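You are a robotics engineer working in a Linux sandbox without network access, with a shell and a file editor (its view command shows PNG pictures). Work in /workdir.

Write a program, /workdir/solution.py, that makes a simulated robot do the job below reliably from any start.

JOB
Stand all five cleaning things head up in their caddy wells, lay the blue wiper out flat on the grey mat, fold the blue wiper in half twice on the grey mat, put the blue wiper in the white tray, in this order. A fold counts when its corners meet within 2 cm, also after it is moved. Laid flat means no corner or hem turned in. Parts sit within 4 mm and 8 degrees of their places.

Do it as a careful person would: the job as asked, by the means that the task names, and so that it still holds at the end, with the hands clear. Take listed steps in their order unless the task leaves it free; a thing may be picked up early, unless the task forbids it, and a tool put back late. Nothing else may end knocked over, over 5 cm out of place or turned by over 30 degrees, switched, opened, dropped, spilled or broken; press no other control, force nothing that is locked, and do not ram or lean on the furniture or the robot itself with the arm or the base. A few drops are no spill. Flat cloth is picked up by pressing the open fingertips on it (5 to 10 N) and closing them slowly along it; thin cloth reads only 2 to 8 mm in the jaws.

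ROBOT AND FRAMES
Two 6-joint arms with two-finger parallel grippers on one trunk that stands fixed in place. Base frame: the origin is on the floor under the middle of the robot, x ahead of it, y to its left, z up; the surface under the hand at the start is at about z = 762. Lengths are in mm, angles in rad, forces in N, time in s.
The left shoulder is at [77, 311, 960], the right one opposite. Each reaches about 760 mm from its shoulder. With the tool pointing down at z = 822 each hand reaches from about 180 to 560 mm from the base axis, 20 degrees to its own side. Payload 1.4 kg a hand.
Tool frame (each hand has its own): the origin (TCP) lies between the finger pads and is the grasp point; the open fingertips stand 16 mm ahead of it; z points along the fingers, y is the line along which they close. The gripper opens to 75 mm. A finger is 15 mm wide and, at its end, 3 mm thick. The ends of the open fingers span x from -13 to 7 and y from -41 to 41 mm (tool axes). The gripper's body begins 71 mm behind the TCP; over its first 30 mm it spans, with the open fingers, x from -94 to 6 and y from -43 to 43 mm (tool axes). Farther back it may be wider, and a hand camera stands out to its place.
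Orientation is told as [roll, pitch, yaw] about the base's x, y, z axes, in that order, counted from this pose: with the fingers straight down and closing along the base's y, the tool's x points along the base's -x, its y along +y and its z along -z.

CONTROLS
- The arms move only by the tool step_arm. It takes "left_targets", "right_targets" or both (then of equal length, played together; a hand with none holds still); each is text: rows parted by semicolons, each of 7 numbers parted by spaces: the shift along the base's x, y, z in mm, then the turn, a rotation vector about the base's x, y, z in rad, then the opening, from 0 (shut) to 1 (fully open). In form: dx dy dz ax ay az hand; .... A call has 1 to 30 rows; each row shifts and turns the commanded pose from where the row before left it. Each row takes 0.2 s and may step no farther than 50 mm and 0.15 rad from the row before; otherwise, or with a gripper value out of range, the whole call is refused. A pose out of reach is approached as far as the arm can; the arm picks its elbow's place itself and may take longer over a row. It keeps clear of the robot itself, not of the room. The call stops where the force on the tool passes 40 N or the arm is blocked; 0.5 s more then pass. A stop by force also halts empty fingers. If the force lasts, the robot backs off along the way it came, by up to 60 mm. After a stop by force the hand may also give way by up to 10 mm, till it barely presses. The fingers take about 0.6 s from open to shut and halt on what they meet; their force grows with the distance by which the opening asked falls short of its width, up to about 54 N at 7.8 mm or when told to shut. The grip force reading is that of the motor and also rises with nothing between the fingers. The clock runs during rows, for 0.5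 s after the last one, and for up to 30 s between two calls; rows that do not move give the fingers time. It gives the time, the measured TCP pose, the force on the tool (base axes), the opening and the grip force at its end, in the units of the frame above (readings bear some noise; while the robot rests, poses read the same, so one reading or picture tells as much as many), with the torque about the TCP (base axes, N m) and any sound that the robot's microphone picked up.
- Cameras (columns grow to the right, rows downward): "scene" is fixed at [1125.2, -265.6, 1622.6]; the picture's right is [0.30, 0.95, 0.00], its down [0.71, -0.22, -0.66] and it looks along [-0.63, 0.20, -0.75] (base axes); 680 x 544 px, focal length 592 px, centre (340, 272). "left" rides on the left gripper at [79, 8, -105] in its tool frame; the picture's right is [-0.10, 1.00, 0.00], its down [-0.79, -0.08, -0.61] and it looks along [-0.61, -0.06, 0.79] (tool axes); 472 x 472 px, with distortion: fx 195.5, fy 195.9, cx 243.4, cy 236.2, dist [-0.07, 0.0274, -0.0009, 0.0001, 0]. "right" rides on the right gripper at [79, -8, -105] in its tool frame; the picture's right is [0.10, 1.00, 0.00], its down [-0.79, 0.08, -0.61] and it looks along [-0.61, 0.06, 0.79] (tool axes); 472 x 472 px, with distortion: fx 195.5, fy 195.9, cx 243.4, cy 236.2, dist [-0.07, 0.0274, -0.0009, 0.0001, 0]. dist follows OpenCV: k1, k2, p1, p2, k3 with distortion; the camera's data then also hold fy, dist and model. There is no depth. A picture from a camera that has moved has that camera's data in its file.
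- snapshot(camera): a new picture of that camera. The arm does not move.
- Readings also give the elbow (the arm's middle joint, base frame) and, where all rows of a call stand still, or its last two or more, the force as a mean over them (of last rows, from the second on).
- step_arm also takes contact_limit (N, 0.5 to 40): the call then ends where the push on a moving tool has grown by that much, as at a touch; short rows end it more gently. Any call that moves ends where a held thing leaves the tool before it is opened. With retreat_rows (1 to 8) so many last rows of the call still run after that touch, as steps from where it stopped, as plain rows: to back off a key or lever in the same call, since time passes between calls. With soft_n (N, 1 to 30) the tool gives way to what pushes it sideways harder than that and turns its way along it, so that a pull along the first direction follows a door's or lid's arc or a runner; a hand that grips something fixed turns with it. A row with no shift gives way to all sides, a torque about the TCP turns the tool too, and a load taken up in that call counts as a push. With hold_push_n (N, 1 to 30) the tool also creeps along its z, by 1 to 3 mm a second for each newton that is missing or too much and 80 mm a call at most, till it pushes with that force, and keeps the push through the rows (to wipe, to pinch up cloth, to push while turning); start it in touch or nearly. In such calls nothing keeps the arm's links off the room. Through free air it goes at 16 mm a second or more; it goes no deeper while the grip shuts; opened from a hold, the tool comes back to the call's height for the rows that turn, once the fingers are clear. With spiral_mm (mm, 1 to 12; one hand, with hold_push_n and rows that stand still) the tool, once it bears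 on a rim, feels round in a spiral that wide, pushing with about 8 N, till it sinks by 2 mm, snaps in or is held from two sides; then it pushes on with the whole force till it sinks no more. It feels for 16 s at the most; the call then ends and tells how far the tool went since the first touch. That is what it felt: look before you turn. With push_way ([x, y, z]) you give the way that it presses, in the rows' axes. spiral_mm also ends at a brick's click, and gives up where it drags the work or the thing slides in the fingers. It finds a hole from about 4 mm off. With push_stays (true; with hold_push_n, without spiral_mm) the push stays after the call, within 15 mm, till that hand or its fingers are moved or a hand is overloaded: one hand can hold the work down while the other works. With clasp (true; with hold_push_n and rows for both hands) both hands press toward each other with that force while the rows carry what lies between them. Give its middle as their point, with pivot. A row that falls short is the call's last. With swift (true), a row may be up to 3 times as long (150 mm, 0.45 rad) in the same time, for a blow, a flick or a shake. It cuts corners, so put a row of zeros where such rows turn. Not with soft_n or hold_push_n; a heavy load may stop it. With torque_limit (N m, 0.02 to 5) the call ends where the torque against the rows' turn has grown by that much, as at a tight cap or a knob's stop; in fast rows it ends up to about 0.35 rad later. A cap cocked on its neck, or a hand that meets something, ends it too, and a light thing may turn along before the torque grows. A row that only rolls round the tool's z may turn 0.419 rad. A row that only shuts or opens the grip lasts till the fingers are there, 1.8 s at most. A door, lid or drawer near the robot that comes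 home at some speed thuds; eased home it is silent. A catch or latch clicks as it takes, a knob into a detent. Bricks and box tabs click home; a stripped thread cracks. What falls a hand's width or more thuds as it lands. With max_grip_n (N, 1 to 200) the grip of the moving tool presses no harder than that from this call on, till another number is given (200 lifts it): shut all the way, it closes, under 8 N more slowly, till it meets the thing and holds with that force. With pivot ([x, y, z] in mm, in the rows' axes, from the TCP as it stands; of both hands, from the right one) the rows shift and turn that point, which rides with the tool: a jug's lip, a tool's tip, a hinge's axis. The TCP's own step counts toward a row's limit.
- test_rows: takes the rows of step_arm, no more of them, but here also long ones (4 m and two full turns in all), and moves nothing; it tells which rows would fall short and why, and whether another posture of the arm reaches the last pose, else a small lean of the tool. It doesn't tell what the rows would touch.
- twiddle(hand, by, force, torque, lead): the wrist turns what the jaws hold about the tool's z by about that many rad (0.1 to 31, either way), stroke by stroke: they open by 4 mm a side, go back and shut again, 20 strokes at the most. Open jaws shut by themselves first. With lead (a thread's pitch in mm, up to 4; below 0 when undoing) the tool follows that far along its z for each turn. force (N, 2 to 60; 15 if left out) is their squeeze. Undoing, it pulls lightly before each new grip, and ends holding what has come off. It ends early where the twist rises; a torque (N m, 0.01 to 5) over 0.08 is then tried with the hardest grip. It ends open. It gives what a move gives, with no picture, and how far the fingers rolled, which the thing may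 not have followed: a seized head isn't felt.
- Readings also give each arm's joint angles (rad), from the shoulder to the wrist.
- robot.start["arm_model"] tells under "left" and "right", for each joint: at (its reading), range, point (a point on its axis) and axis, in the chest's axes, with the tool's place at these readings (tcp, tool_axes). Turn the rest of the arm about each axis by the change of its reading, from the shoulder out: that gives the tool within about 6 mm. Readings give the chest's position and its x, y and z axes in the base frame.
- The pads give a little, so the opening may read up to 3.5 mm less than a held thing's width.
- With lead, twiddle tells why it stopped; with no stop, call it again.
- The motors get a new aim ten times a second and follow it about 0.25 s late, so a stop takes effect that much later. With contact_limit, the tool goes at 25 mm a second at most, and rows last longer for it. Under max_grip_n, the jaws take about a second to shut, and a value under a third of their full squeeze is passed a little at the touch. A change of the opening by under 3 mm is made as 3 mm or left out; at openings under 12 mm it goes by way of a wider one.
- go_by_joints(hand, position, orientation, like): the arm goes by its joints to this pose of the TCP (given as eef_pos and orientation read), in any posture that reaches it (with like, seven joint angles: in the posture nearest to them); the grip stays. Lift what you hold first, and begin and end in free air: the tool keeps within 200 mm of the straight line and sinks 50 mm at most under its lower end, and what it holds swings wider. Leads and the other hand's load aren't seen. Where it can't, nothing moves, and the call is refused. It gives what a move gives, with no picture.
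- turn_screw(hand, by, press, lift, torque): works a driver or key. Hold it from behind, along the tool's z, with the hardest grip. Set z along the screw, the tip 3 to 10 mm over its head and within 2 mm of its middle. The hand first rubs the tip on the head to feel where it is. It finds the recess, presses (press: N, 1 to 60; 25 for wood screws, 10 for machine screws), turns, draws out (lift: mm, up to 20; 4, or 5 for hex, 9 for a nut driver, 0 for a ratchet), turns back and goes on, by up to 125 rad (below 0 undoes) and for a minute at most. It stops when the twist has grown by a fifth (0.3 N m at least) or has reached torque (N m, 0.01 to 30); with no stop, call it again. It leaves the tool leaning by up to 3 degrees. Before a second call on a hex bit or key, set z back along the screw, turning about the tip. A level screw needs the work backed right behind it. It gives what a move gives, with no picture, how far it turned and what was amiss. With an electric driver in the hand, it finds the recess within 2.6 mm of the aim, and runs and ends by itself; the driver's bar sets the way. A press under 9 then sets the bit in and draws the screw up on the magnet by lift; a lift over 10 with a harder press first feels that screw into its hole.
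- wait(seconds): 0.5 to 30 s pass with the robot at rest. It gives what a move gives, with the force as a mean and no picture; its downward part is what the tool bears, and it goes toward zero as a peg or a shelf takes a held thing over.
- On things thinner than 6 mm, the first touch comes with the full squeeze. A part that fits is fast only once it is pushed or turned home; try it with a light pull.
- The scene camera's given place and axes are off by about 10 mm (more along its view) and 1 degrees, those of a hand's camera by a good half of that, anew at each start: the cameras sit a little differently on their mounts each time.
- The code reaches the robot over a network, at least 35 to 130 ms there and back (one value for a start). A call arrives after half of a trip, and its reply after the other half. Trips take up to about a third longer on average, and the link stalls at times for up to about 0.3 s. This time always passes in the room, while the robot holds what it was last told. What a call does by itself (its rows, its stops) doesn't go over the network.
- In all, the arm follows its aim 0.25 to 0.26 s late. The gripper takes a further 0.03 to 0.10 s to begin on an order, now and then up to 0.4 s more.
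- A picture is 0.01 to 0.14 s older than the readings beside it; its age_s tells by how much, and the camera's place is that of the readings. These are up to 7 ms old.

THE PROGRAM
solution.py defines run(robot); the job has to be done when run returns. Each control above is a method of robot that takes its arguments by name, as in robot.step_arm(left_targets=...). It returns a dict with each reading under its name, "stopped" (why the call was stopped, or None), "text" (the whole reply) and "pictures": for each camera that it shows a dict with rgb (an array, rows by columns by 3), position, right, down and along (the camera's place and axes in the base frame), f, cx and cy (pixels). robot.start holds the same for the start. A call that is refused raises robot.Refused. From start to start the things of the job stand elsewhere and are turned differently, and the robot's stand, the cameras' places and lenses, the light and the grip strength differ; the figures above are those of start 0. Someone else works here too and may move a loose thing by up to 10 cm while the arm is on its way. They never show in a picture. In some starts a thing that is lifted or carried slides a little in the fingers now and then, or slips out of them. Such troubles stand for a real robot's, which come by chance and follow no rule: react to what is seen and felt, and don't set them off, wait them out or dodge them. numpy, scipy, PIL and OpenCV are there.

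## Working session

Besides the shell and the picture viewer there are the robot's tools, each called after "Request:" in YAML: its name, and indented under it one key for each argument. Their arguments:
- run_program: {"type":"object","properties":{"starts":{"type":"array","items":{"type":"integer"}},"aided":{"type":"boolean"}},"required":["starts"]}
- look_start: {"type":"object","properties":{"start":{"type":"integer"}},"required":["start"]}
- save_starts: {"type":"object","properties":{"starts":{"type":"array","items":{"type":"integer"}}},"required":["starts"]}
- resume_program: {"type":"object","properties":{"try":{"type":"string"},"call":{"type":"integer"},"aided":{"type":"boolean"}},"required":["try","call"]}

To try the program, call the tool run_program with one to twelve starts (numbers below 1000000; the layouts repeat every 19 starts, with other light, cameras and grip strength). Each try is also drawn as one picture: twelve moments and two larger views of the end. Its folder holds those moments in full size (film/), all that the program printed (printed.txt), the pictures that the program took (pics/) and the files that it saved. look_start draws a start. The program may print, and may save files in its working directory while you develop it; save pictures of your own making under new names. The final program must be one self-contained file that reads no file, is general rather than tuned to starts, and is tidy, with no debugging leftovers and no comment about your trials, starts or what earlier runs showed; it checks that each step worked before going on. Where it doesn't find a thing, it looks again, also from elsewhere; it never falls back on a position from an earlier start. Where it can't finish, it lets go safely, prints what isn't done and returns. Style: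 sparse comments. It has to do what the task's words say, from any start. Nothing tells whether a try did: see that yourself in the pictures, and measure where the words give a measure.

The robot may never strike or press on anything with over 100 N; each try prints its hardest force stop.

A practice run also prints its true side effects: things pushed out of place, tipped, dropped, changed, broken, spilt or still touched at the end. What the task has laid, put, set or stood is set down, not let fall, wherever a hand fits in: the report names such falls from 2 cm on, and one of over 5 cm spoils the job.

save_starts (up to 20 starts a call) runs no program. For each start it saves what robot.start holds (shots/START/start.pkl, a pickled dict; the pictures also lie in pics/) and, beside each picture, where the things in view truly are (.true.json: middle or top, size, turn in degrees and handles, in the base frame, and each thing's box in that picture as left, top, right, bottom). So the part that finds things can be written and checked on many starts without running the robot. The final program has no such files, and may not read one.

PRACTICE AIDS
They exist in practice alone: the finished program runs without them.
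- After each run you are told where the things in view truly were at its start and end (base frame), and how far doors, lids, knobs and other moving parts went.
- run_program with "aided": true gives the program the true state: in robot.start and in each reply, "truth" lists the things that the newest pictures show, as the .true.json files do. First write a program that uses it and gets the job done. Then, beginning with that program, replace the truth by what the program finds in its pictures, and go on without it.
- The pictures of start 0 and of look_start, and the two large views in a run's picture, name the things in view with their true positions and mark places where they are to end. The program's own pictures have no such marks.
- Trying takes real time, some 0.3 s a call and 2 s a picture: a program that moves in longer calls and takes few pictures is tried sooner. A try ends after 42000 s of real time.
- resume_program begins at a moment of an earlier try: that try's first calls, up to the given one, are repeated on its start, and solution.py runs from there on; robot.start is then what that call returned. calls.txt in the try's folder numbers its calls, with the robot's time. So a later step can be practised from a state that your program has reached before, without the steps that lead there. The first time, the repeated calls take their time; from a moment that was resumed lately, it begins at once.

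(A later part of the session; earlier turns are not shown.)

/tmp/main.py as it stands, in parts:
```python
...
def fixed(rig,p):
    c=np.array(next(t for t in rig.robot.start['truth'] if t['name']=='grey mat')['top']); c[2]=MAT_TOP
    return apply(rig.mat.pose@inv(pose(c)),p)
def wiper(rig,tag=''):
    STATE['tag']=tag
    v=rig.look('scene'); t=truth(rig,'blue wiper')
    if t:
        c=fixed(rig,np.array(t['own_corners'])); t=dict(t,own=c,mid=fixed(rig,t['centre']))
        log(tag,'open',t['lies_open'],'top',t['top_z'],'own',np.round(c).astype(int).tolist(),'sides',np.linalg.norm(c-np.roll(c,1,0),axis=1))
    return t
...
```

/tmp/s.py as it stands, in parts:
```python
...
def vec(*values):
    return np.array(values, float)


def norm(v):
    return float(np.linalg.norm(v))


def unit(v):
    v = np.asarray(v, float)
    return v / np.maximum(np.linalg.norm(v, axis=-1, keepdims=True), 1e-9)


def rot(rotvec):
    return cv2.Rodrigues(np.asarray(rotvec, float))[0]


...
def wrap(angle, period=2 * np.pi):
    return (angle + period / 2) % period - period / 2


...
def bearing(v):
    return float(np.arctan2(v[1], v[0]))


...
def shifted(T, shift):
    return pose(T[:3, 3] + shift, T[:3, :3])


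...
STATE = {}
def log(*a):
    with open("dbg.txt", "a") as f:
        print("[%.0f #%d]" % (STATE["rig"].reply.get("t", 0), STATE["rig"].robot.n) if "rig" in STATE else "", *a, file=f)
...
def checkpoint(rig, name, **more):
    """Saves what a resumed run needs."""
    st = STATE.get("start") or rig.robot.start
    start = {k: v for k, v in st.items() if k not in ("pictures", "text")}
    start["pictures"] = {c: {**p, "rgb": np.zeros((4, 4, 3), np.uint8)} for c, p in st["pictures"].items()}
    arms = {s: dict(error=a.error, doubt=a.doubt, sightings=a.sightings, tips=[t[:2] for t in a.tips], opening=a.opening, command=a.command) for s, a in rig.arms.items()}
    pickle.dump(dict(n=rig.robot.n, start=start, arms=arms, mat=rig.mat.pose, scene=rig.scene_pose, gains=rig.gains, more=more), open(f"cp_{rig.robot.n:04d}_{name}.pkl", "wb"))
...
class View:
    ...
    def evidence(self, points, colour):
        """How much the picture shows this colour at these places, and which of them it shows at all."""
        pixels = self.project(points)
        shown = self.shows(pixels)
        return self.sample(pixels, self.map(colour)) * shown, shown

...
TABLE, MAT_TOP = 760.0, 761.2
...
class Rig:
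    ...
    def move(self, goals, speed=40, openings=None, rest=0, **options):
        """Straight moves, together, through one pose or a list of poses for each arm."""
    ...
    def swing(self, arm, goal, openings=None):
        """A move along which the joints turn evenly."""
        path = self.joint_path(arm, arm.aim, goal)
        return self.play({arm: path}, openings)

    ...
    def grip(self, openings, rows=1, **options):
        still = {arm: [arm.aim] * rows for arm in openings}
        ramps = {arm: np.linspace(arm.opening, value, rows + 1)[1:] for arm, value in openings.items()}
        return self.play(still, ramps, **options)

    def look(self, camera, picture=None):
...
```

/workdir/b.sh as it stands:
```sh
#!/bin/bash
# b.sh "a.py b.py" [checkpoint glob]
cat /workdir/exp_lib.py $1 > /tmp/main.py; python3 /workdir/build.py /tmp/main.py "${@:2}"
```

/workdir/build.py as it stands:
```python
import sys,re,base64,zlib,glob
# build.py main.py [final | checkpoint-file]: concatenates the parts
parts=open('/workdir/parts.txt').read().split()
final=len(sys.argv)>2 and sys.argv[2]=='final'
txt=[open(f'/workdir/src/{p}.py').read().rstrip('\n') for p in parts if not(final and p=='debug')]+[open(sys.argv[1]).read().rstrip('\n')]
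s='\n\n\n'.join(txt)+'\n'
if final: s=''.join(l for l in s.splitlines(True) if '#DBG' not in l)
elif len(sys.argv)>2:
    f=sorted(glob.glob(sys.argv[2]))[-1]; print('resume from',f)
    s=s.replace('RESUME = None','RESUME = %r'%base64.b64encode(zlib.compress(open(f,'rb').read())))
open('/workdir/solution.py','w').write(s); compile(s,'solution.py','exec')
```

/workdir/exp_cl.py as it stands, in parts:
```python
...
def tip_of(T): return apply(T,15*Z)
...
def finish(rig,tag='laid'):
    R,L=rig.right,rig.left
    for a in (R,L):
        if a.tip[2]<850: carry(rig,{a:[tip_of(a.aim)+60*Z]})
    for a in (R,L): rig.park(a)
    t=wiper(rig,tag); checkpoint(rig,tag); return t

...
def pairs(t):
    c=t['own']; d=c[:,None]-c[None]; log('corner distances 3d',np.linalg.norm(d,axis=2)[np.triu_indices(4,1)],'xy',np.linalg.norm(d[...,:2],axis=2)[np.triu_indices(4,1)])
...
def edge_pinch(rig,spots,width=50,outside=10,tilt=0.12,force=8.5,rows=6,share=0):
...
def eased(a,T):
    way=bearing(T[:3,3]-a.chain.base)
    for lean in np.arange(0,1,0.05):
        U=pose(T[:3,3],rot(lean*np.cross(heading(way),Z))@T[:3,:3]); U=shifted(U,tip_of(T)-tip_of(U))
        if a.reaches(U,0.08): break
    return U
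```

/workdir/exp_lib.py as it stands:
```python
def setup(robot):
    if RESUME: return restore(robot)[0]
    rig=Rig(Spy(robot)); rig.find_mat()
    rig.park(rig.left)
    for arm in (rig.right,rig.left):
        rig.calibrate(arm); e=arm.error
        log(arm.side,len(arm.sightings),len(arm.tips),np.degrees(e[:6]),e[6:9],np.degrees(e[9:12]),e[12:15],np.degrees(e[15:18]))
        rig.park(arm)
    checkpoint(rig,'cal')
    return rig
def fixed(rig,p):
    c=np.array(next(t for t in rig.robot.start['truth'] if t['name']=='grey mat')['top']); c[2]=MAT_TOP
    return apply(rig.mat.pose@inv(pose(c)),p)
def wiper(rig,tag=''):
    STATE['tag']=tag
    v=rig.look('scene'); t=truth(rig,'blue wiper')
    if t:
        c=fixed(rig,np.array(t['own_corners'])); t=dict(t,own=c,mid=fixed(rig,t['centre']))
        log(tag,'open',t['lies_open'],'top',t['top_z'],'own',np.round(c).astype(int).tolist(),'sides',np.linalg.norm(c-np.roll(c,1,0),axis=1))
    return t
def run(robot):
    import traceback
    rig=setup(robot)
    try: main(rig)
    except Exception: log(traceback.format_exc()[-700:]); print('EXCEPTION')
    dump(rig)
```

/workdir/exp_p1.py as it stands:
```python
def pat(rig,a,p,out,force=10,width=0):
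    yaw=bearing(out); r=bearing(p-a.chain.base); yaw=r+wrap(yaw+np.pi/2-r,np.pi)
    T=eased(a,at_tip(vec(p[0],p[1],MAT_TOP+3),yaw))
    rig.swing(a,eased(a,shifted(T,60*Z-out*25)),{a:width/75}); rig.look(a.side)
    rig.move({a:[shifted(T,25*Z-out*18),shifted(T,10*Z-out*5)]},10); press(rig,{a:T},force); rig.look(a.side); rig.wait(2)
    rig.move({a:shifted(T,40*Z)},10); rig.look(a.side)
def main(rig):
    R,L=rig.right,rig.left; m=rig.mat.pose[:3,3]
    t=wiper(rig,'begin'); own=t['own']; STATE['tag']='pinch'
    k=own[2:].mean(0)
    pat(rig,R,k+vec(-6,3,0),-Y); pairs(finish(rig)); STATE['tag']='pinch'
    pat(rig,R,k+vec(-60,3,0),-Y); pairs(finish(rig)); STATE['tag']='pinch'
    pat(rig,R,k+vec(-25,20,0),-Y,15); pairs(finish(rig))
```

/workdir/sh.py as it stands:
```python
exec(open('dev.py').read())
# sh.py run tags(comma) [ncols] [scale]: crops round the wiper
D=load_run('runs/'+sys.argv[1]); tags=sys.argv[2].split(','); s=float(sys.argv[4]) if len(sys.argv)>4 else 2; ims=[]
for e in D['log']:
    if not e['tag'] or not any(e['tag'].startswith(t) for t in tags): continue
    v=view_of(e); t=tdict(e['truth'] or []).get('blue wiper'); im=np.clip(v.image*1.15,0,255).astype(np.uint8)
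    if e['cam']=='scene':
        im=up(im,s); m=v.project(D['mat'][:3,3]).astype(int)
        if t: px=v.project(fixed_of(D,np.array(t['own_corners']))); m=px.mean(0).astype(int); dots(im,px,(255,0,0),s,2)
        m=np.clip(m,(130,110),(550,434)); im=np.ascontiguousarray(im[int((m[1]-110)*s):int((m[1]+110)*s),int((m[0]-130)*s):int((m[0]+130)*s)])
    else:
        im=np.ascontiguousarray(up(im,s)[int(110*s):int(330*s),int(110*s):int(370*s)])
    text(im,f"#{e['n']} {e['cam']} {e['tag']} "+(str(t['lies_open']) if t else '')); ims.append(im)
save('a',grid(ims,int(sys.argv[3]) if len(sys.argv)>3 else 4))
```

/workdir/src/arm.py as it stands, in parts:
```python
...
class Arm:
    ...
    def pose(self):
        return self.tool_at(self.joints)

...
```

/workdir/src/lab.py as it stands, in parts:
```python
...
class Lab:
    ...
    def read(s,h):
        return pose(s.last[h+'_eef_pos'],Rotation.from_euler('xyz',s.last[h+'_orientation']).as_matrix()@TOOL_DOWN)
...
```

View /workdir/v/a.png

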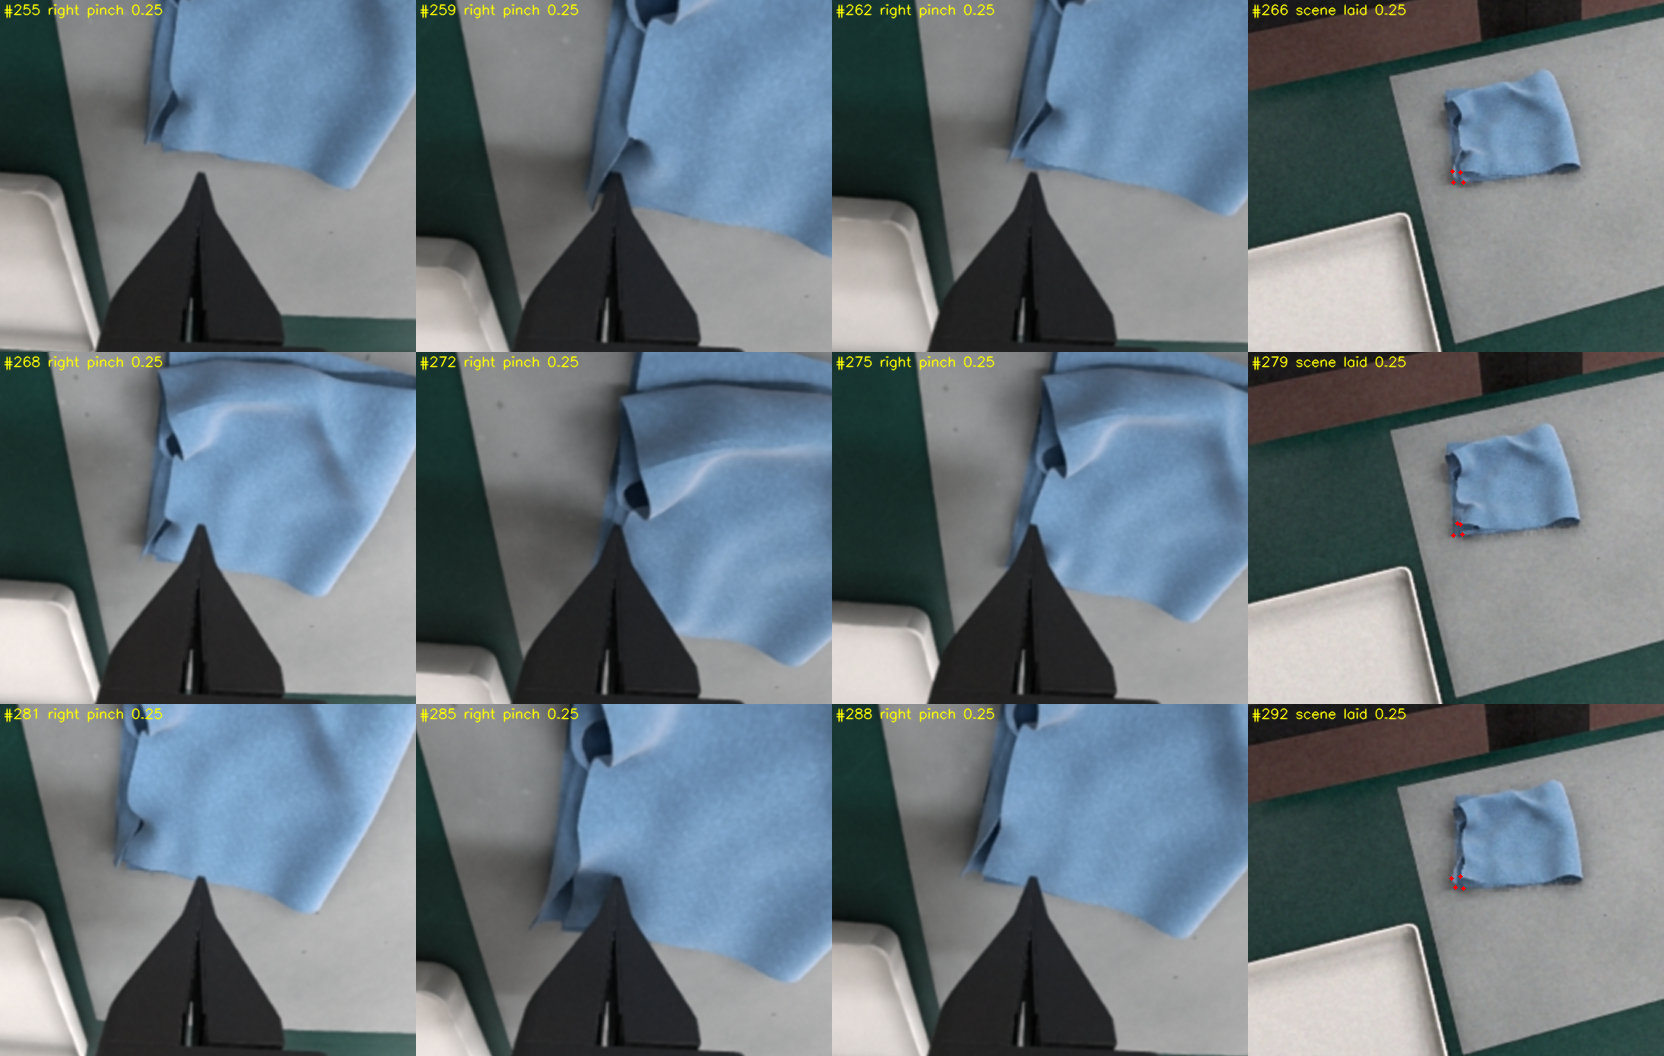

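```bash
cd /workdir; cat >> exp_cl.py <<'E'
def outline_box(rig,view,centre,half=260):
    a=np.arange(-half,half,1.0); P=np.stack(np.meshgrid(centre[0]+a,centre[1]+a,[MAT_TOP+3],indexing='ij'),-1)[:,:,0]
    m=(view.evidence(P,'wiper')[0]>0.5).astype(np.uint8); m=cv2.morphologyEx(m,cv2.MORPH_OPEN,np.ones((5,5),np.uint8))
    c=max(cv2.findContours(m,cv2.RETR_EXTERNAL,cv2.CHAIN_APPROX_NONE)[0],key=cv2.contourArea)
    b=cv2.boxPoints(cv2.minAreaRect(c)).astype(int)
    return P[b[:,1],b[:,0]]
E
cat > exp_t1.py <<'E'
def main(rig):
    R,L=rig.right,rig.left; m=rig.mat.pose[:3,3]
    t=wiper(rig,'begin'); b=outline_box(rig,rig.look('scene'),m); mid=b.mean(0)
    sides=(b+np.roll(b,1,0))/2; p=sides[sides[:,1].argmax()]; out=unit(p-mid); a=R; length=2*norm(p-mid); log(b,length)
    spots={a:(p,out)}
    g=edge_pinch(rig,spots,width=50,outside=5,tilt=0.08,share=1,rows=8,force=10); T=g[a]
    tray=fixed(rig,vec(600,-375,764)); way=X
    def at(p,body,tilt):
        U=pose((0,0,0),rot(tilt*np.cross(body,Z))@rot(wrap(bearing(body)-bearing(-out))*Z)@T[:3,:3]); return eased(a,shifted(U,p-tip_of(U)))
    p0=tip_of(T)
    rig.move({a:[at(p0+60*Z-out*20,-out,0)]},15); wiper(rig,'hang'); rig.look(a.side)
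    rig.move({a:[at(p0+170*Z-out*80,-out,0)]},15); pairs(wiper(rig,'hang')); rig.look(a.side); checkpoint(rig,'hang',T=T,out=out)
    end=tray-way*(length/2-15)
    rig.swing(a,at(end+way*110+170*Z,way,0.6)); pairs(wiper(rig,'hang')); rig.look(a.side)
    rig.move({a:[at(end+way*95+115*Z,way,0.6)]},15); wiper(rig,'hang')
    rig.move({a:[at(end+way*45+55*Z,way,0.6)]},15); wiper(rig,'hang')
    rig.move({a:[at(end+way*15+22*Z,way,0.6),at(end+8*Z,way,0.6)]},15); pairs(wiper(rig,'down')); rig.look(a.side)
    rig.grip({a:0.2},2); rig.look(a.side)
    rig.move({a:[at(end-way*15+20*Z,way,0.6),at(end-way*25+40*Z,way,0.6)]},8); rig.look(a.side)
    pairs(finish(rig))
E
./b.sh "exp_cl.py exp_t1.py" 'runs/030_start0/cp_*laid.pkl'
```

```text
resume from runs/030_start0/cp_0292_laid.pkl
```

Request:
resume_program:
  try: "030_start0"
  call: 292
  aided: true

```text
start 0: the program ran to its end; ended at 446 s after 37 calls; force stops 0; side effects: none; picture: runs/031_start0/film.png
truly, at the start (base frame, mm): cleaning caddy middle [390.0, 441.0, 778.0], turned -166.0 degrees; alcohol dispenser middle [415.0, 206.0, 806.0], turned 11.0 degrees; swab tube middle [405.0, 326.0, 803.0], turned 45.0 degrees; flux pen middle [266.0, 281.0, 767.0], turned 1.0 degrees; board brush middle [335.0, 279.0, 776.0], turned 3.0 degrees; cleaning gel bottle middle [536.0, 252.0, 804.0], turned 68.0 degrees; blue wiper middle [356.0, -339.0, 783.0], its own corners [[290.0, -286.0, 769.0], [348.0, -405.0, 761.0], [368.0, -409.0, 761.0], [383.0, -223.0, 763.0]], 27% lying open; grey mat top [455.0, -50.0, 762.0], turned -90.0 degrees; wiper tray top [600.0, -375.0, 764.0], turned -90.0 degrees; white tray middle [600.0, -375.0, 772.0], turned -90.0 degrees
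truly, at the end (base frame, mm): cleaning caddy middle [390.0, 441.0, 778.0], turned -166.0 degrees; alcohol dispenser middle [415.0, 206.0, 806.0], turned 11.0 degrees; swab tube middle [405.0, 326.0, 803.0], turned 45.0 degrees; flux pen middle [266.0, 281.0, 767.0], turned 1.0 degrees; board brush middle [335.0, 279.0, 776.0], turned 3.0 degrees; cleaning gel bottle middle [536.0, 252.0, 804.0], turned 68.0 degrees; blue wiper middle [588.0, -373.0, 775.0], its own corners [[630.0, -316.0, 765.0], [655.0, -335.0, 764.0], [669.0, -318.0, 765.0], [649.0, -302.0, 779.0]], 24% lying open; grey mat top [455.0, -50.0, 762.0], turned -90.0 degrees; wiper tray top [600.0, -375.0, 764.0], turned -90.0 degrees; white tray middle [600.0, -375.0, 772.0], turned -90.0 degrees
```

```bash
cd /workdir && rm -f v/a.png; cat runs/031_start0/dbg.txt; python3 sh.py 031_start0 pinch,hang,down,laid 5 1.3
```

```text
[410 #293] begin open 0.25 top 793.0 own [[446, -204, 763], [453, -196, 768], [444, -207, 780], [443, -196, 777]] sides [16.4 11.7 18.6 11.4]
[410 #294] [[ 452.4 -210.   764.2]
 [ 289.4 -179.   764.2]
 [ 318.4  -30.   764.2]
 [ 481.4  -61.   764.2]] 151.79591562357663
[414 #296] edge shift -2.4999999999999973
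[417 #299] pressed right [-0.2 -0.3  0.1] [-0.7 -1.1  7.4]
[420 #302] shut [ 3.2 10.6 -0.3] [ 1.2  2.8 10.9] 2.2
[422 #304] lift right [388.8 -91.6 786.6] [-1.5 -1.3 -0.5] GAP 2.2 54.4
[423 #307] hang open 0.19 top 850.0 own [[440, -217, 763], [446, -208, 768], [438, -213, 781], [439, -203, 774]] sides [17.8 12.4 16.6 12.4]
[426 #310] hang open 0.09 top 957.0 own [[449, -173, 794], [442, -194, 814], [439, -198, 795], [437, -208, 827]] sides [49.6 29.8 19.6 33.6]
[426 #310] corner distances 3d [29.8 26.9 49.6 19.6 19.7 33.6] xy [22.1 26.9 37.   5.  14.9 10.2]
[430 #313] hang open 0.1 top 956.0 own [[645, -303, 797], [665, -320, 812], [667, -307, 801], [683, -301, 833]] sides [52.4 30.2 17.1 36.3]
[430 #313] corner distances 3d [30.2 22.7 52.4 17.1 33.6 36.3] xy [26.2 22.4 38.1 13.2 26.2 17.1]
[431 #316] hang open 0.12 top 898.0 own [[626, -308, 765], [657, -319, 765], [666, -303, 765], [674, -299, 778]] sides [50.5 32.9 18.4 15.8]
[433 #318] hang open 0.19 top 836.0 own [[638, -308, 765], [661, -322, 764], [668, -302, 765], [673, -296, 775]] sides [38.3 26.9 21.2 12.7]
[435 #320] down open 0.23 top 804.0 own [[636, -306, 765], [660, -325, 764], [675, -308, 765], [652, -292, 782]] sides [27.2 30.6 22.7 32.8]
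[435 #320] corner distances 3d [30.6 39.1 27.2 22.7 38.4 32.8] xy [30.6 39.1 21.3 22.7 34.  28. ]
[446 #329] laid open 0.24 top 801.0 own [[636, -306, 765], [661, -325, 764], [675, -308, 765], [655, -292, 779]] sides [27.4 31.4 22.  29.2]
[446 #329] corner distances 3d [31.4 39.1 27.4 22.  36.7 29.2] xy [31.4 39.1 23.6 22.  33.5 25.6]
```

View /workdir/v/a.png

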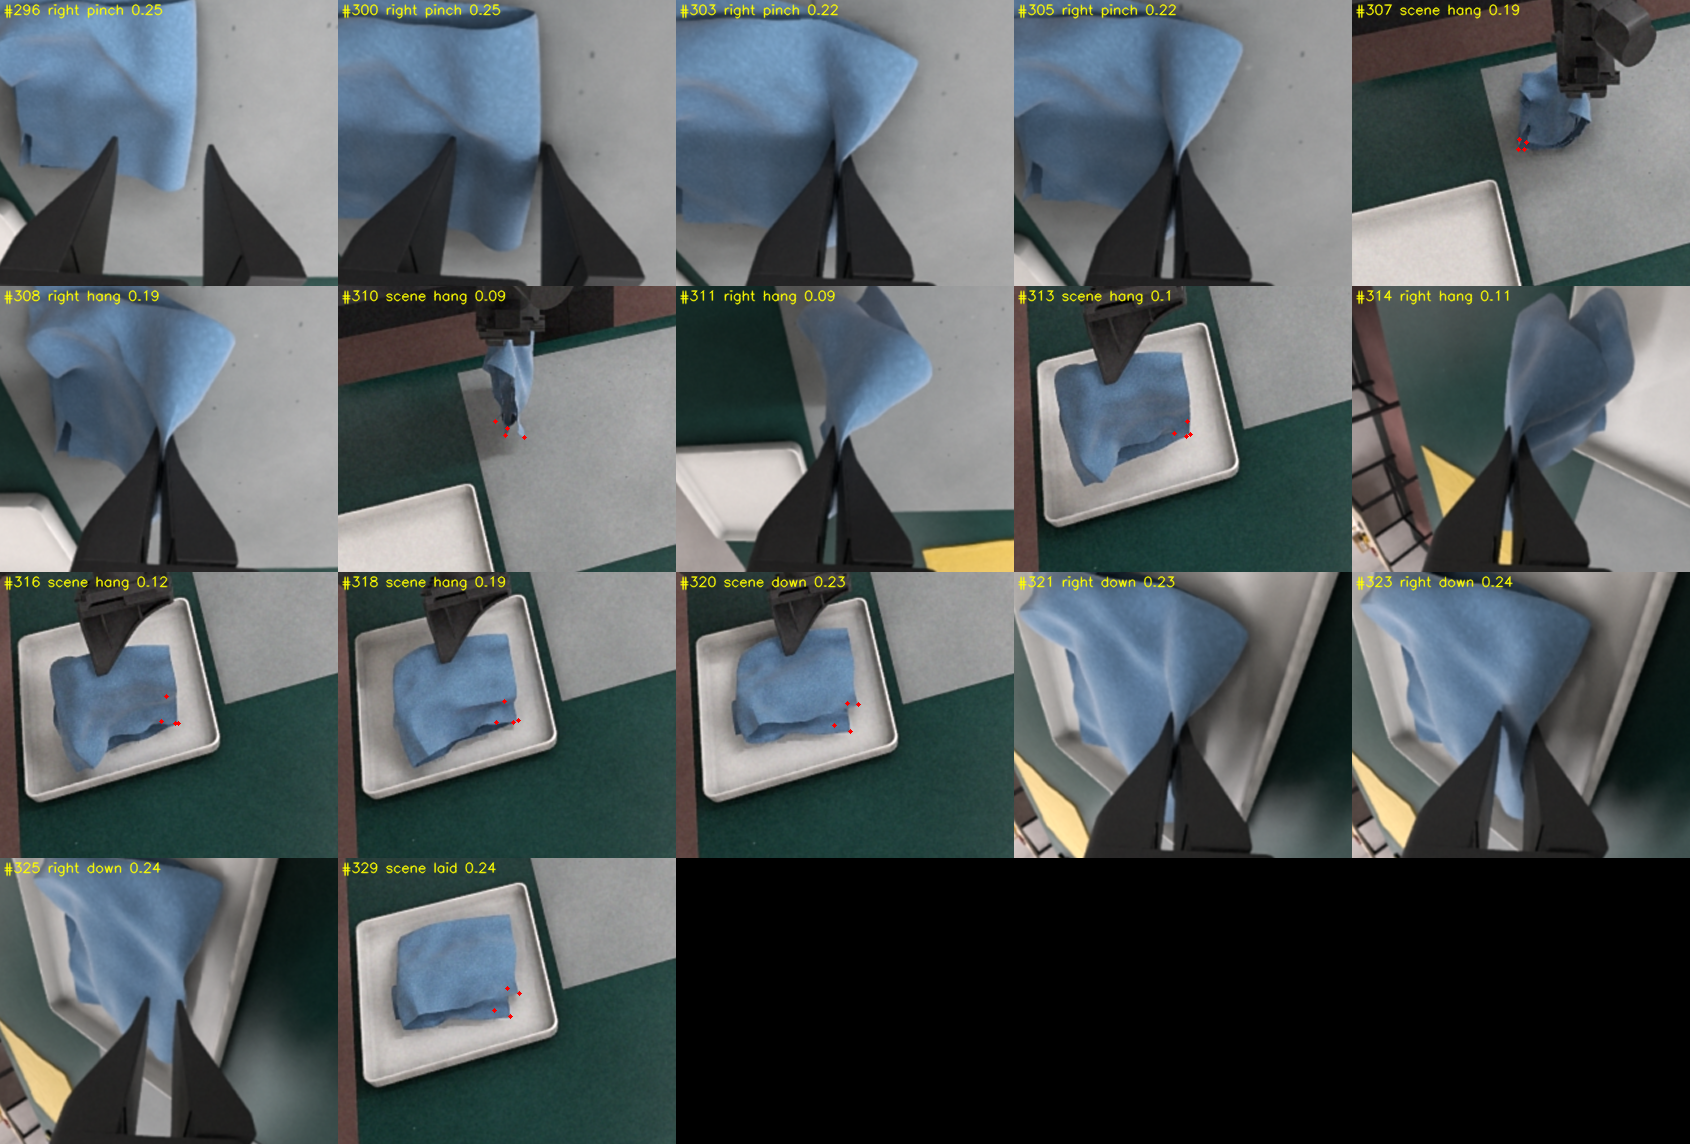

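```bash
cd /workdir; sed -e 's/p=sides\[sides\[:,1\].argmax()\]; out=unit(p-mid); a=R; length=2\*norm(p-mid)/p=sides[sides[:,1].argmin()]; out=unit(p-mid); a=R; length=2*norm(p-mid); p=p+np.cross(Z,out)*18/' -e 's/outside=5,tilt=0.08,share=1,/outside=6,tilt=0.07,share=1.4,/' exp_t1.py > exp_t2.py; ./b.sh "exp_cl.py exp_t2.py" 'runs/030_start0/cp_*laid.pkl'
```

```text
resume from runs/030_start0/cp_0292_laid.pkl
```

Request:
resume_program:
  try: "030_start0"
  call: 292
  aided: true

```text
start 0: the program ran to its end; ended at 443 s after 37 calls; force stops 0; side effects: none; picture: runs/032_start0/film.png
truly, at the start (base frame, mm): cleaning caddy middle [390.0, 441.0, 778.0], turned -166.0 degrees; alcohol dispenser middle [415.0, 206.0, 806.0], turned 11.0 degrees; swab tube middle [405.0, 326.0, 803.0], turned 45.0 degrees; flux pen middle [266.0, 281.0, 767.0], turned 1.0 degrees; board brush middle [335.0, 279.0, 776.0], turned 3.0 degrees; cleaning gel bottle middle [536.0, 252.0, 804.0], turned 68.0 degrees; blue wiper middle [356.0, -339.0, 783.0], its own corners [[290.0, -286.0, 769.0], [348.0, -405.0, 761.0], [368.0, -409.0, 761.0], [383.0, -223.0, 763.0]], 27% lying open; grey mat top [455.0, -50.0, 762.0], turned -90.0 degrees; wiper tray top [600.0, -375.0, 764.0], turned -90.0 degrees; white tray middle [600.0, -375.0, 772.0], turned -90.0 degrees
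truly, at the end (base frame, mm): cleaning caddy middle [390.0, 441.0, 778.0], turned -166.0 degrees; alcohol dispenser middle [415.0, 206.0, 806.0], turned 11.0 degrees; swab tube middle [405.0, 326.0, 803.0], turned 45.0 degrees; flux pen middle [266.0, 281.0, 767.0], turned 1.0 degrees; board brush middle [335.0, 279.0, 776.0], turned 3.0 degrees; cleaning gel bottle middle [536.0, 252.0, 804.0], turned 68.0 degrees; blue wiper middle [592.0, -361.0, 771.0], its own corners [[523.0, -406.0, 765.0], [532.0, -397.0, 773.0], [528.0, -423.0, 767.0], [520.0, -420.0, 784.0]], 24% lying open; grey mat top [455.0, -50.0, 762.0], turned -90.0 degrees; wiper tray top [600.0, -375.0, 764.0], turned -90.0 degrees; white tray middle [600.0, -375.0, 772.0], turned -90.0 degrees
```

```bash
cd /workdir && rm -f v/a.png; tail -n +6 runs/032_start0/dbg.txt; python3 sh.py 032_start0 pinch,hang,down,laid 5 1.3
```

```text
[413 #296] edge shift -4.000000000000005
[416 #299] pressed right [-0.2 -3.2 -0.5] [1.  1.4 7.3]
[420 #302] shut [ -7.2 -18.7   0.4] [-0.4 -3.2 10.1] 6.3
[421 #304] lift right [ 398.7 -142.7  786.7] [ 2.1  0.2 -0.7] GAP 3.0 54.4
[422 #307] hang open 0.19 top 861.0 own [[437, -154, 822], [425, -141, 824], [456, -145, 836], [445, -131, 853]] sides [39.4 17.8 33.5 24.6]
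[425 #310] hang open 0.1 top 970.0 own [[453, -92, 937], [439, -80, 940], [469, -85, 950], [460, -71, 967]] sides [37.3 18.7 32.  23.8]
[425 #310] corner distances 3d [18.7 21.8 37.3 32.  35.4 23.8] xy [18.4 17.5 22.1 30.4 22.8 16.6]
[429 #313] hang open 0.12 top 965.0 own [[636, -400, 928], [644, -385, 933], [637, -413, 938], [640, -405, 959]] sides [31.7 17.7 29.3 22.7]
[429 #313] corner distances 3d [17.7 16.4 31.7 29.3 33.  22.7] xy [17.  13.   6.4 28.9 20.4  8.5]
[430 #316] hang open 0.13 top 905.0 own [[622, -399, 869], [630, -383, 874], [623, -412, 879], [626, -403, 900]] sides [31.5 18.6 30.2 23. ]
[432 #318] hang open 0.19 top 845.0 own [[573, -400, 808], [579, -383, 812], [573, -411, 818], [576, -403, 839]] sides [31.3 18.5 29.3 22.7]
[434 #320] down open 0.24 top 810.0 own [[531, -396, 765], [540, -386, 775], [534, -412, 778], [534, -403, 799]] sides [34.8 16.8 26.9 22.8]
[434 #320] corner distances 3d [16.8 20.8 34.8 26.9 30.  22.8] xy [13.5 16.3  7.6 26.7 18.   9. ]
[443 #329] laid open 0.24 top 795.0 own [[530, -397, 765], [539, -388, 773], [535, -414, 767], [527, -411, 784]] sides [23.8 15.  27.  19. ]
[443 #329] corner distances 3d [15.  17.8 23.8 27.  28.2 19. ] xy [12.7 17.7 14.3 26.3 25.9  8.5]
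```

View /workdir/v/a.png

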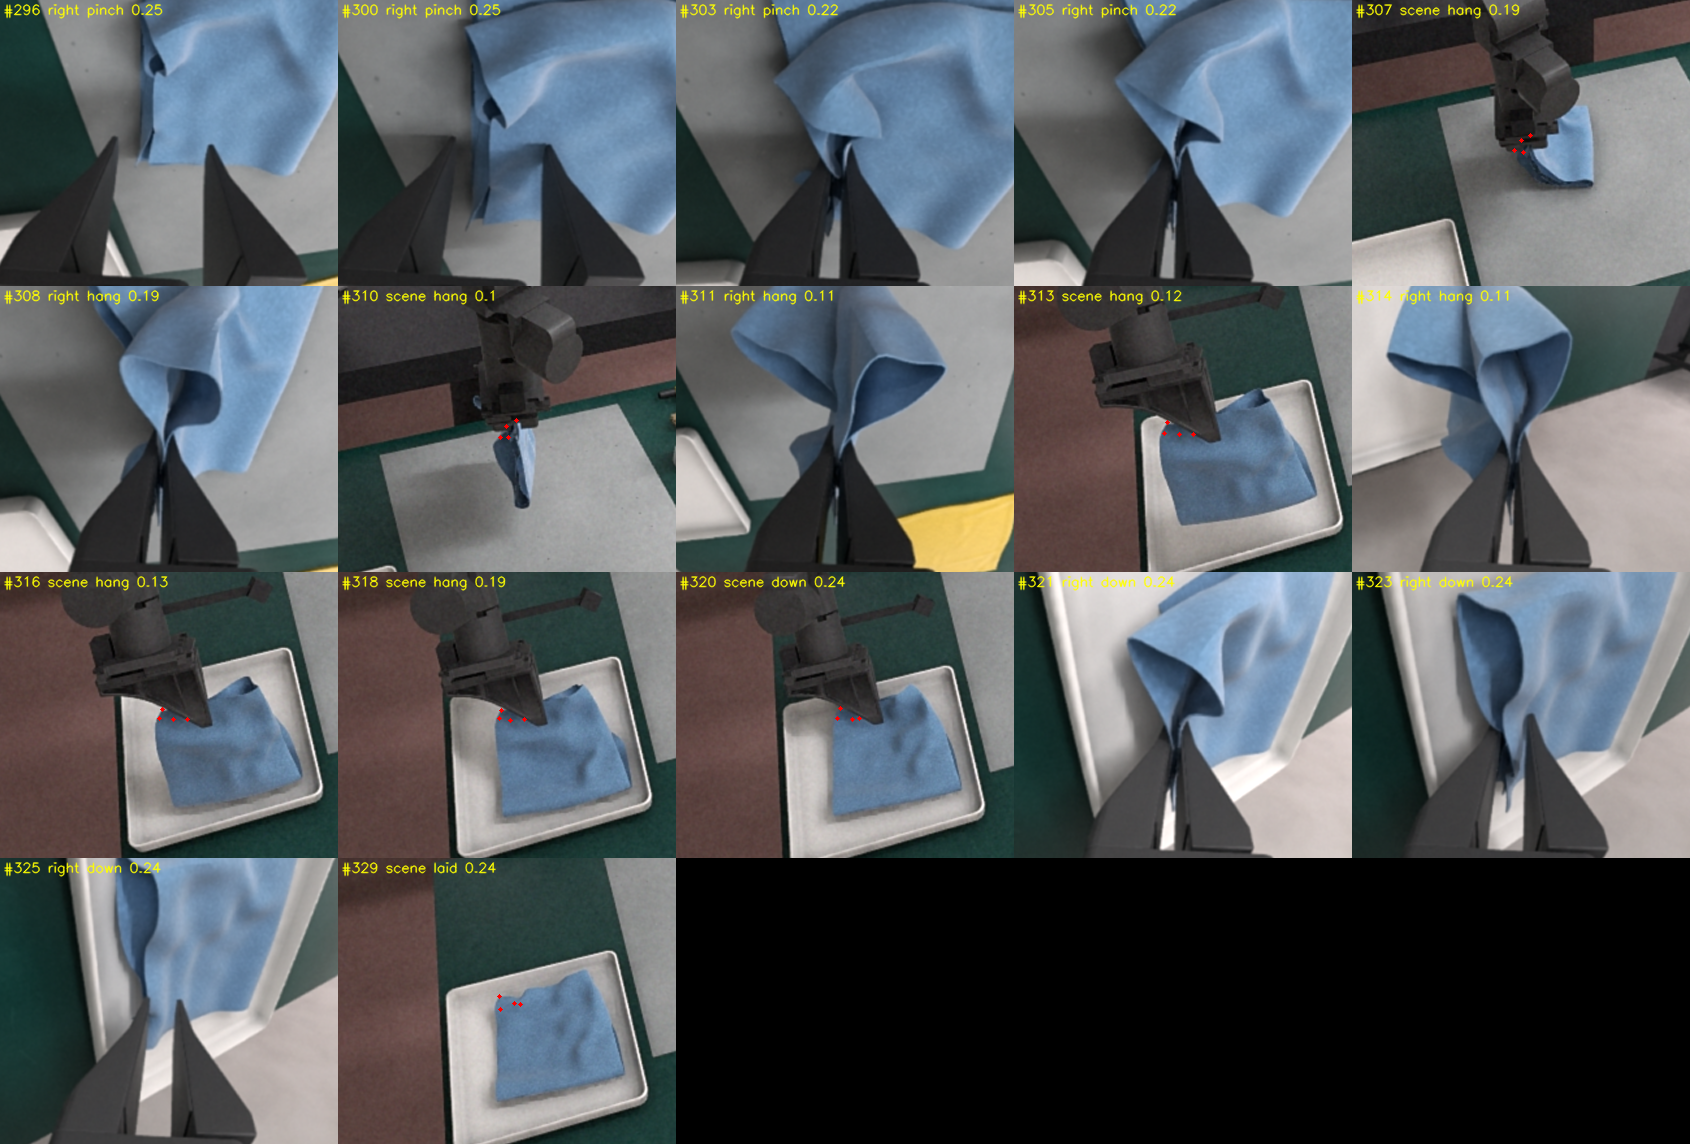

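```bash
cd /workdir; python3 - <<'E'
s=open('exp_p1.py').read()
open('exp_cl.py','a').write(s[:s.index('def main')].replace("MAT_TOP+3)","max(p[2],MAT_TOP)+3)"))
E
cat > exp_t3.py <<'E'
def main(rig):
    R,L=rig.right,rig.left; m=rig.mat.pose[:3,3]
    t=wiper(rig,'begin'); b=outline_box(rig,rig.look('scene'),m); mid=b.mean(0)
    sides=(b+np.roll(b,1,0))/2; p=sides[sides[:,1].argmin()]; out=unit(p-mid); a=R; length=2*norm(p-mid); p=p+np.cross(Z,out)*15
    spots={a:(p,out)}
    g=edge_pinch(rig,spots,width=36,outside=4,tilt=0.12,share=1.5,rows=6,force=10); T=g[a]
    tray=fixed(rig,vec(600,-375,764)); way=X
    def at(p,body,tilt):
        U=pose((0,0,0),rot(tilt*np.cross(body,Z))@rot(wrap(bearing(body)-bearing(-out))*Z)@T[:3,:3]); return eased(a,shifted(U,p-tip_of(U)))
    p0=tip_of(T)
    rig.move({a:[at(p0+60*Z-out*20,-out,0)]},15); pairs(wiper(rig,'hang')); rig.look(a.side)
    rig.move({a:[at(p0+170*Z-out*80,-out,0)]},15); pairs(wiper(rig,'hang')); rig.look(a.side); checkpoint(rig,'hang',T=T,out=out)
    end=tray-way*(length/2-15)
    rig.swing(a,at(end+way*110+170*Z,way,0.3))
    rig.move({a:[at(end+way*95+115*Z,way,0.3),at(end+way*45+55*Z,way,0.1)]},15)
    rig.move({a:[at(end+way*15+22*Z,way,-0.1),at(end+6*Z,way,-0.1)]},15); pairs(wiper(rig,'down')); rig.look(a.side)
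    rig.grip({a:0.25},2); rig.look(a.side)
    rig.move({a:[at(end-way*20+8*Z,way,-0.1),at(end-way*25+40*Z,way,0)]},8); rig.look(a.side)
    t=finish(rig); pairs(t); STATE['tag']='pinch'
    pat(rig,R,end+way*8,-way); t=finish(rig); pairs(t); STATE['tag']='pinch'
    k=t['own'].mean(0); k[2]=764
    pat(rig,R,k+vec(8,6,0),-way); pairs(finish(rig))
E
./b.sh "exp_cl.py exp_t3.py" 'runs/030_start0/cp_*laid.pkl'
```

```text
resume from runs/030_start0/cp_0292_laid.pkl
```

Request:
resume_program:
  try: "030_start0"
  call: 292
  aided: true

```text
start 0: the program ran to its end; ended at 475 s after 58 calls; force stops 0; side effects: none; picture: runs/033_start0/film.png
truly, at the start (base frame, mm): cleaning caddy middle [390.0, 441.0, 778.0], turned -166.0 degrees; alcohol dispenser middle [415.0, 206.0, 806.0], turned 11.0 degrees; swab tube middle [405.0, 326.0, 803.0], turned 45.0 degrees; flux pen middle [266.0, 281.0, 767.0], turned 1.0 degrees; board brush middle [335.0, 279.0, 776.0], turned 3.0 degrees; cleaning gel bottle middle [536.0, 252.0, 804.0], turned 68.0 degrees; blue wiper middle [356.0, -339.0, 783.0], its own corners [[290.0, -286.0, 769.0], [348.0, -405.0, 761.0], [368.0, -409.0, 761.0], [383.0, -223.0, 763.0]], 27% lying open; grey mat top [455.0, -50.0, 762.0], turned -90.0 degrees; wiper tray top [600.0, -375.0, 764.0], turned -90.0 degrees; white tray middle [600.0, -375.0, 772.0], turned -90.0 degrees
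truly, at the end (base frame, mm): cleaning caddy middle [390.0, 441.0, 778.0], turned -166.0 degrees; alcohol dispenser middle [415.0, 206.0, 806.0], turned 11.0 degrees; swab tube middle [405.0, 326.0, 803.0], turned 45.0 degrees; flux pen middle [266.0, 281.0, 767.0], turned 1.0 degrees; board brush middle [335.0, 279.0, 776.0], turned 3.0 degrees; cleaning gel bottle middle [536.0, 252.0, 804.0], turned 68.0 degrees; blue wiper middle [596.0, -359.0, 771.0], its own corners [[519.0, -324.0, 765.0], [519.0, -328.0, 769.0], [511.0, -422.0, 765.0], [498.0, -408.0, 766.0]], 29% lying open; grey mat top [455.0, -50.0, 762.0], turned -90.0 degrees; wiper tray top [600.0, -375.0, 764.0], turned -90.0 degrees; white tray middle [600.0, -375.0, 772.0], turned -90.0 degrees
```

```bash
cd /workdir && rm -f v/a.png; cat runs/033_start0/dbg.txt | cut -c1-150; python3 sh.py 033_start0 pinch,hang,down,laid 6 1.1
```

```text
[410 #293] begin open 0.25 top 793.0 own [[446, -204, 763], [453, -196, 768], [444, -207, 780], [443, -196, 777]] sides [16.4 11.7 18.6 11.4]
[413 #296] edge shift -4.000000000000005
[416 #299] pressed right [-0.6 -3.2 -0.5] [-0.9  0.2  8.7]
[419 #302] shut [-11.7 -17.8  -0.2] [-1.  -3.3 10.8] 1.9
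[421 #304] lift right [ 393.6 -154.8  786.5] [ 2.4 -0.1 -0.5] GAP 1.9 54.3
[422 #307] hang open 0.24 top 838.0 own [[440, -203, 763], [447, -191, 779], [447, -162, 834], [436, -150, 838]] sides [91.9 21.2 62.2 16.8]
[422 #307] corner distances 3d [21.2 82.3 91.9 62.2 72.7 16.8] xy [13.9 41.6 53.2 29.  42.4 16.3]
[425 #310] hang open 0.22 top 956.0 own [[440, -204, 763], [447, -193, 779], [461, -103, 951], [450, -89, 956]] sides [224.9  20.6 194.6  18.5]
[425 #310] corner distances 3d [ 20.6 214.4 224.9 194.6 205.3  18.5] xy [ 13.  103.2 115.4  91.1 104.   17.8]
[433 #315] down open 0.27 top 800.0 own [[530, -320, 765], [532, -324, 775], [537, -415, 780], [543, -401, 792]] sides [86.2 11.  91.2 19.4]
[433 #315] corner distances 3d [11.  96.4 86.2 91.2 79.5 19.4] xy [ 4.5 95.2 81.9 91.1 77.6 15.2]
[441 #324] laid open 0.29 top 800.0 own [[529, -319, 765], [531, -323, 774], [531, -416, 765], [518, -402, 770]] sides [84.  10.  93.4 19.7]
[441 #324] corner distances 3d [10.  97.  84.  93.4 80.3 19.7] xy [ 4.5 97.  83.9 93.  80.2 19.1]
[449 #329] pressed right [ 0.9 -3.5 -1.7] [ 1.2 -0.8  8.3]
[458 #337] laid open 0.29 top 799.0 own [[525, -316, 765], [527, -320, 773], [522, -413, 765], [509, -399, 769]] sides [84.8  9.2 93.5 19.5]
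[458 #337] corner distances 3d [ 9.2 97.1 84.8 93.5 81.4 19.5] xy [ 4.5 97.1 84.7 93.2 81.3 19.1]
[466 #342] pressed right [-0.  -1.4 -3.2] [ 2.4 -0.8 10.5]
[475 #350] laid open 0.29 top 798.0 own [[525, -315, 765], [525, -319, 769], [518, -413, 765], [505, -399, 766]] sides [86.6  5.7 94.4 19.1]
[475 #350] corner distances 3d [ 5.7 98.3 86.6 94.4 82.8 19.1] xy [ 4.  98.3 86.6 94.3 82.7 19.1]
```

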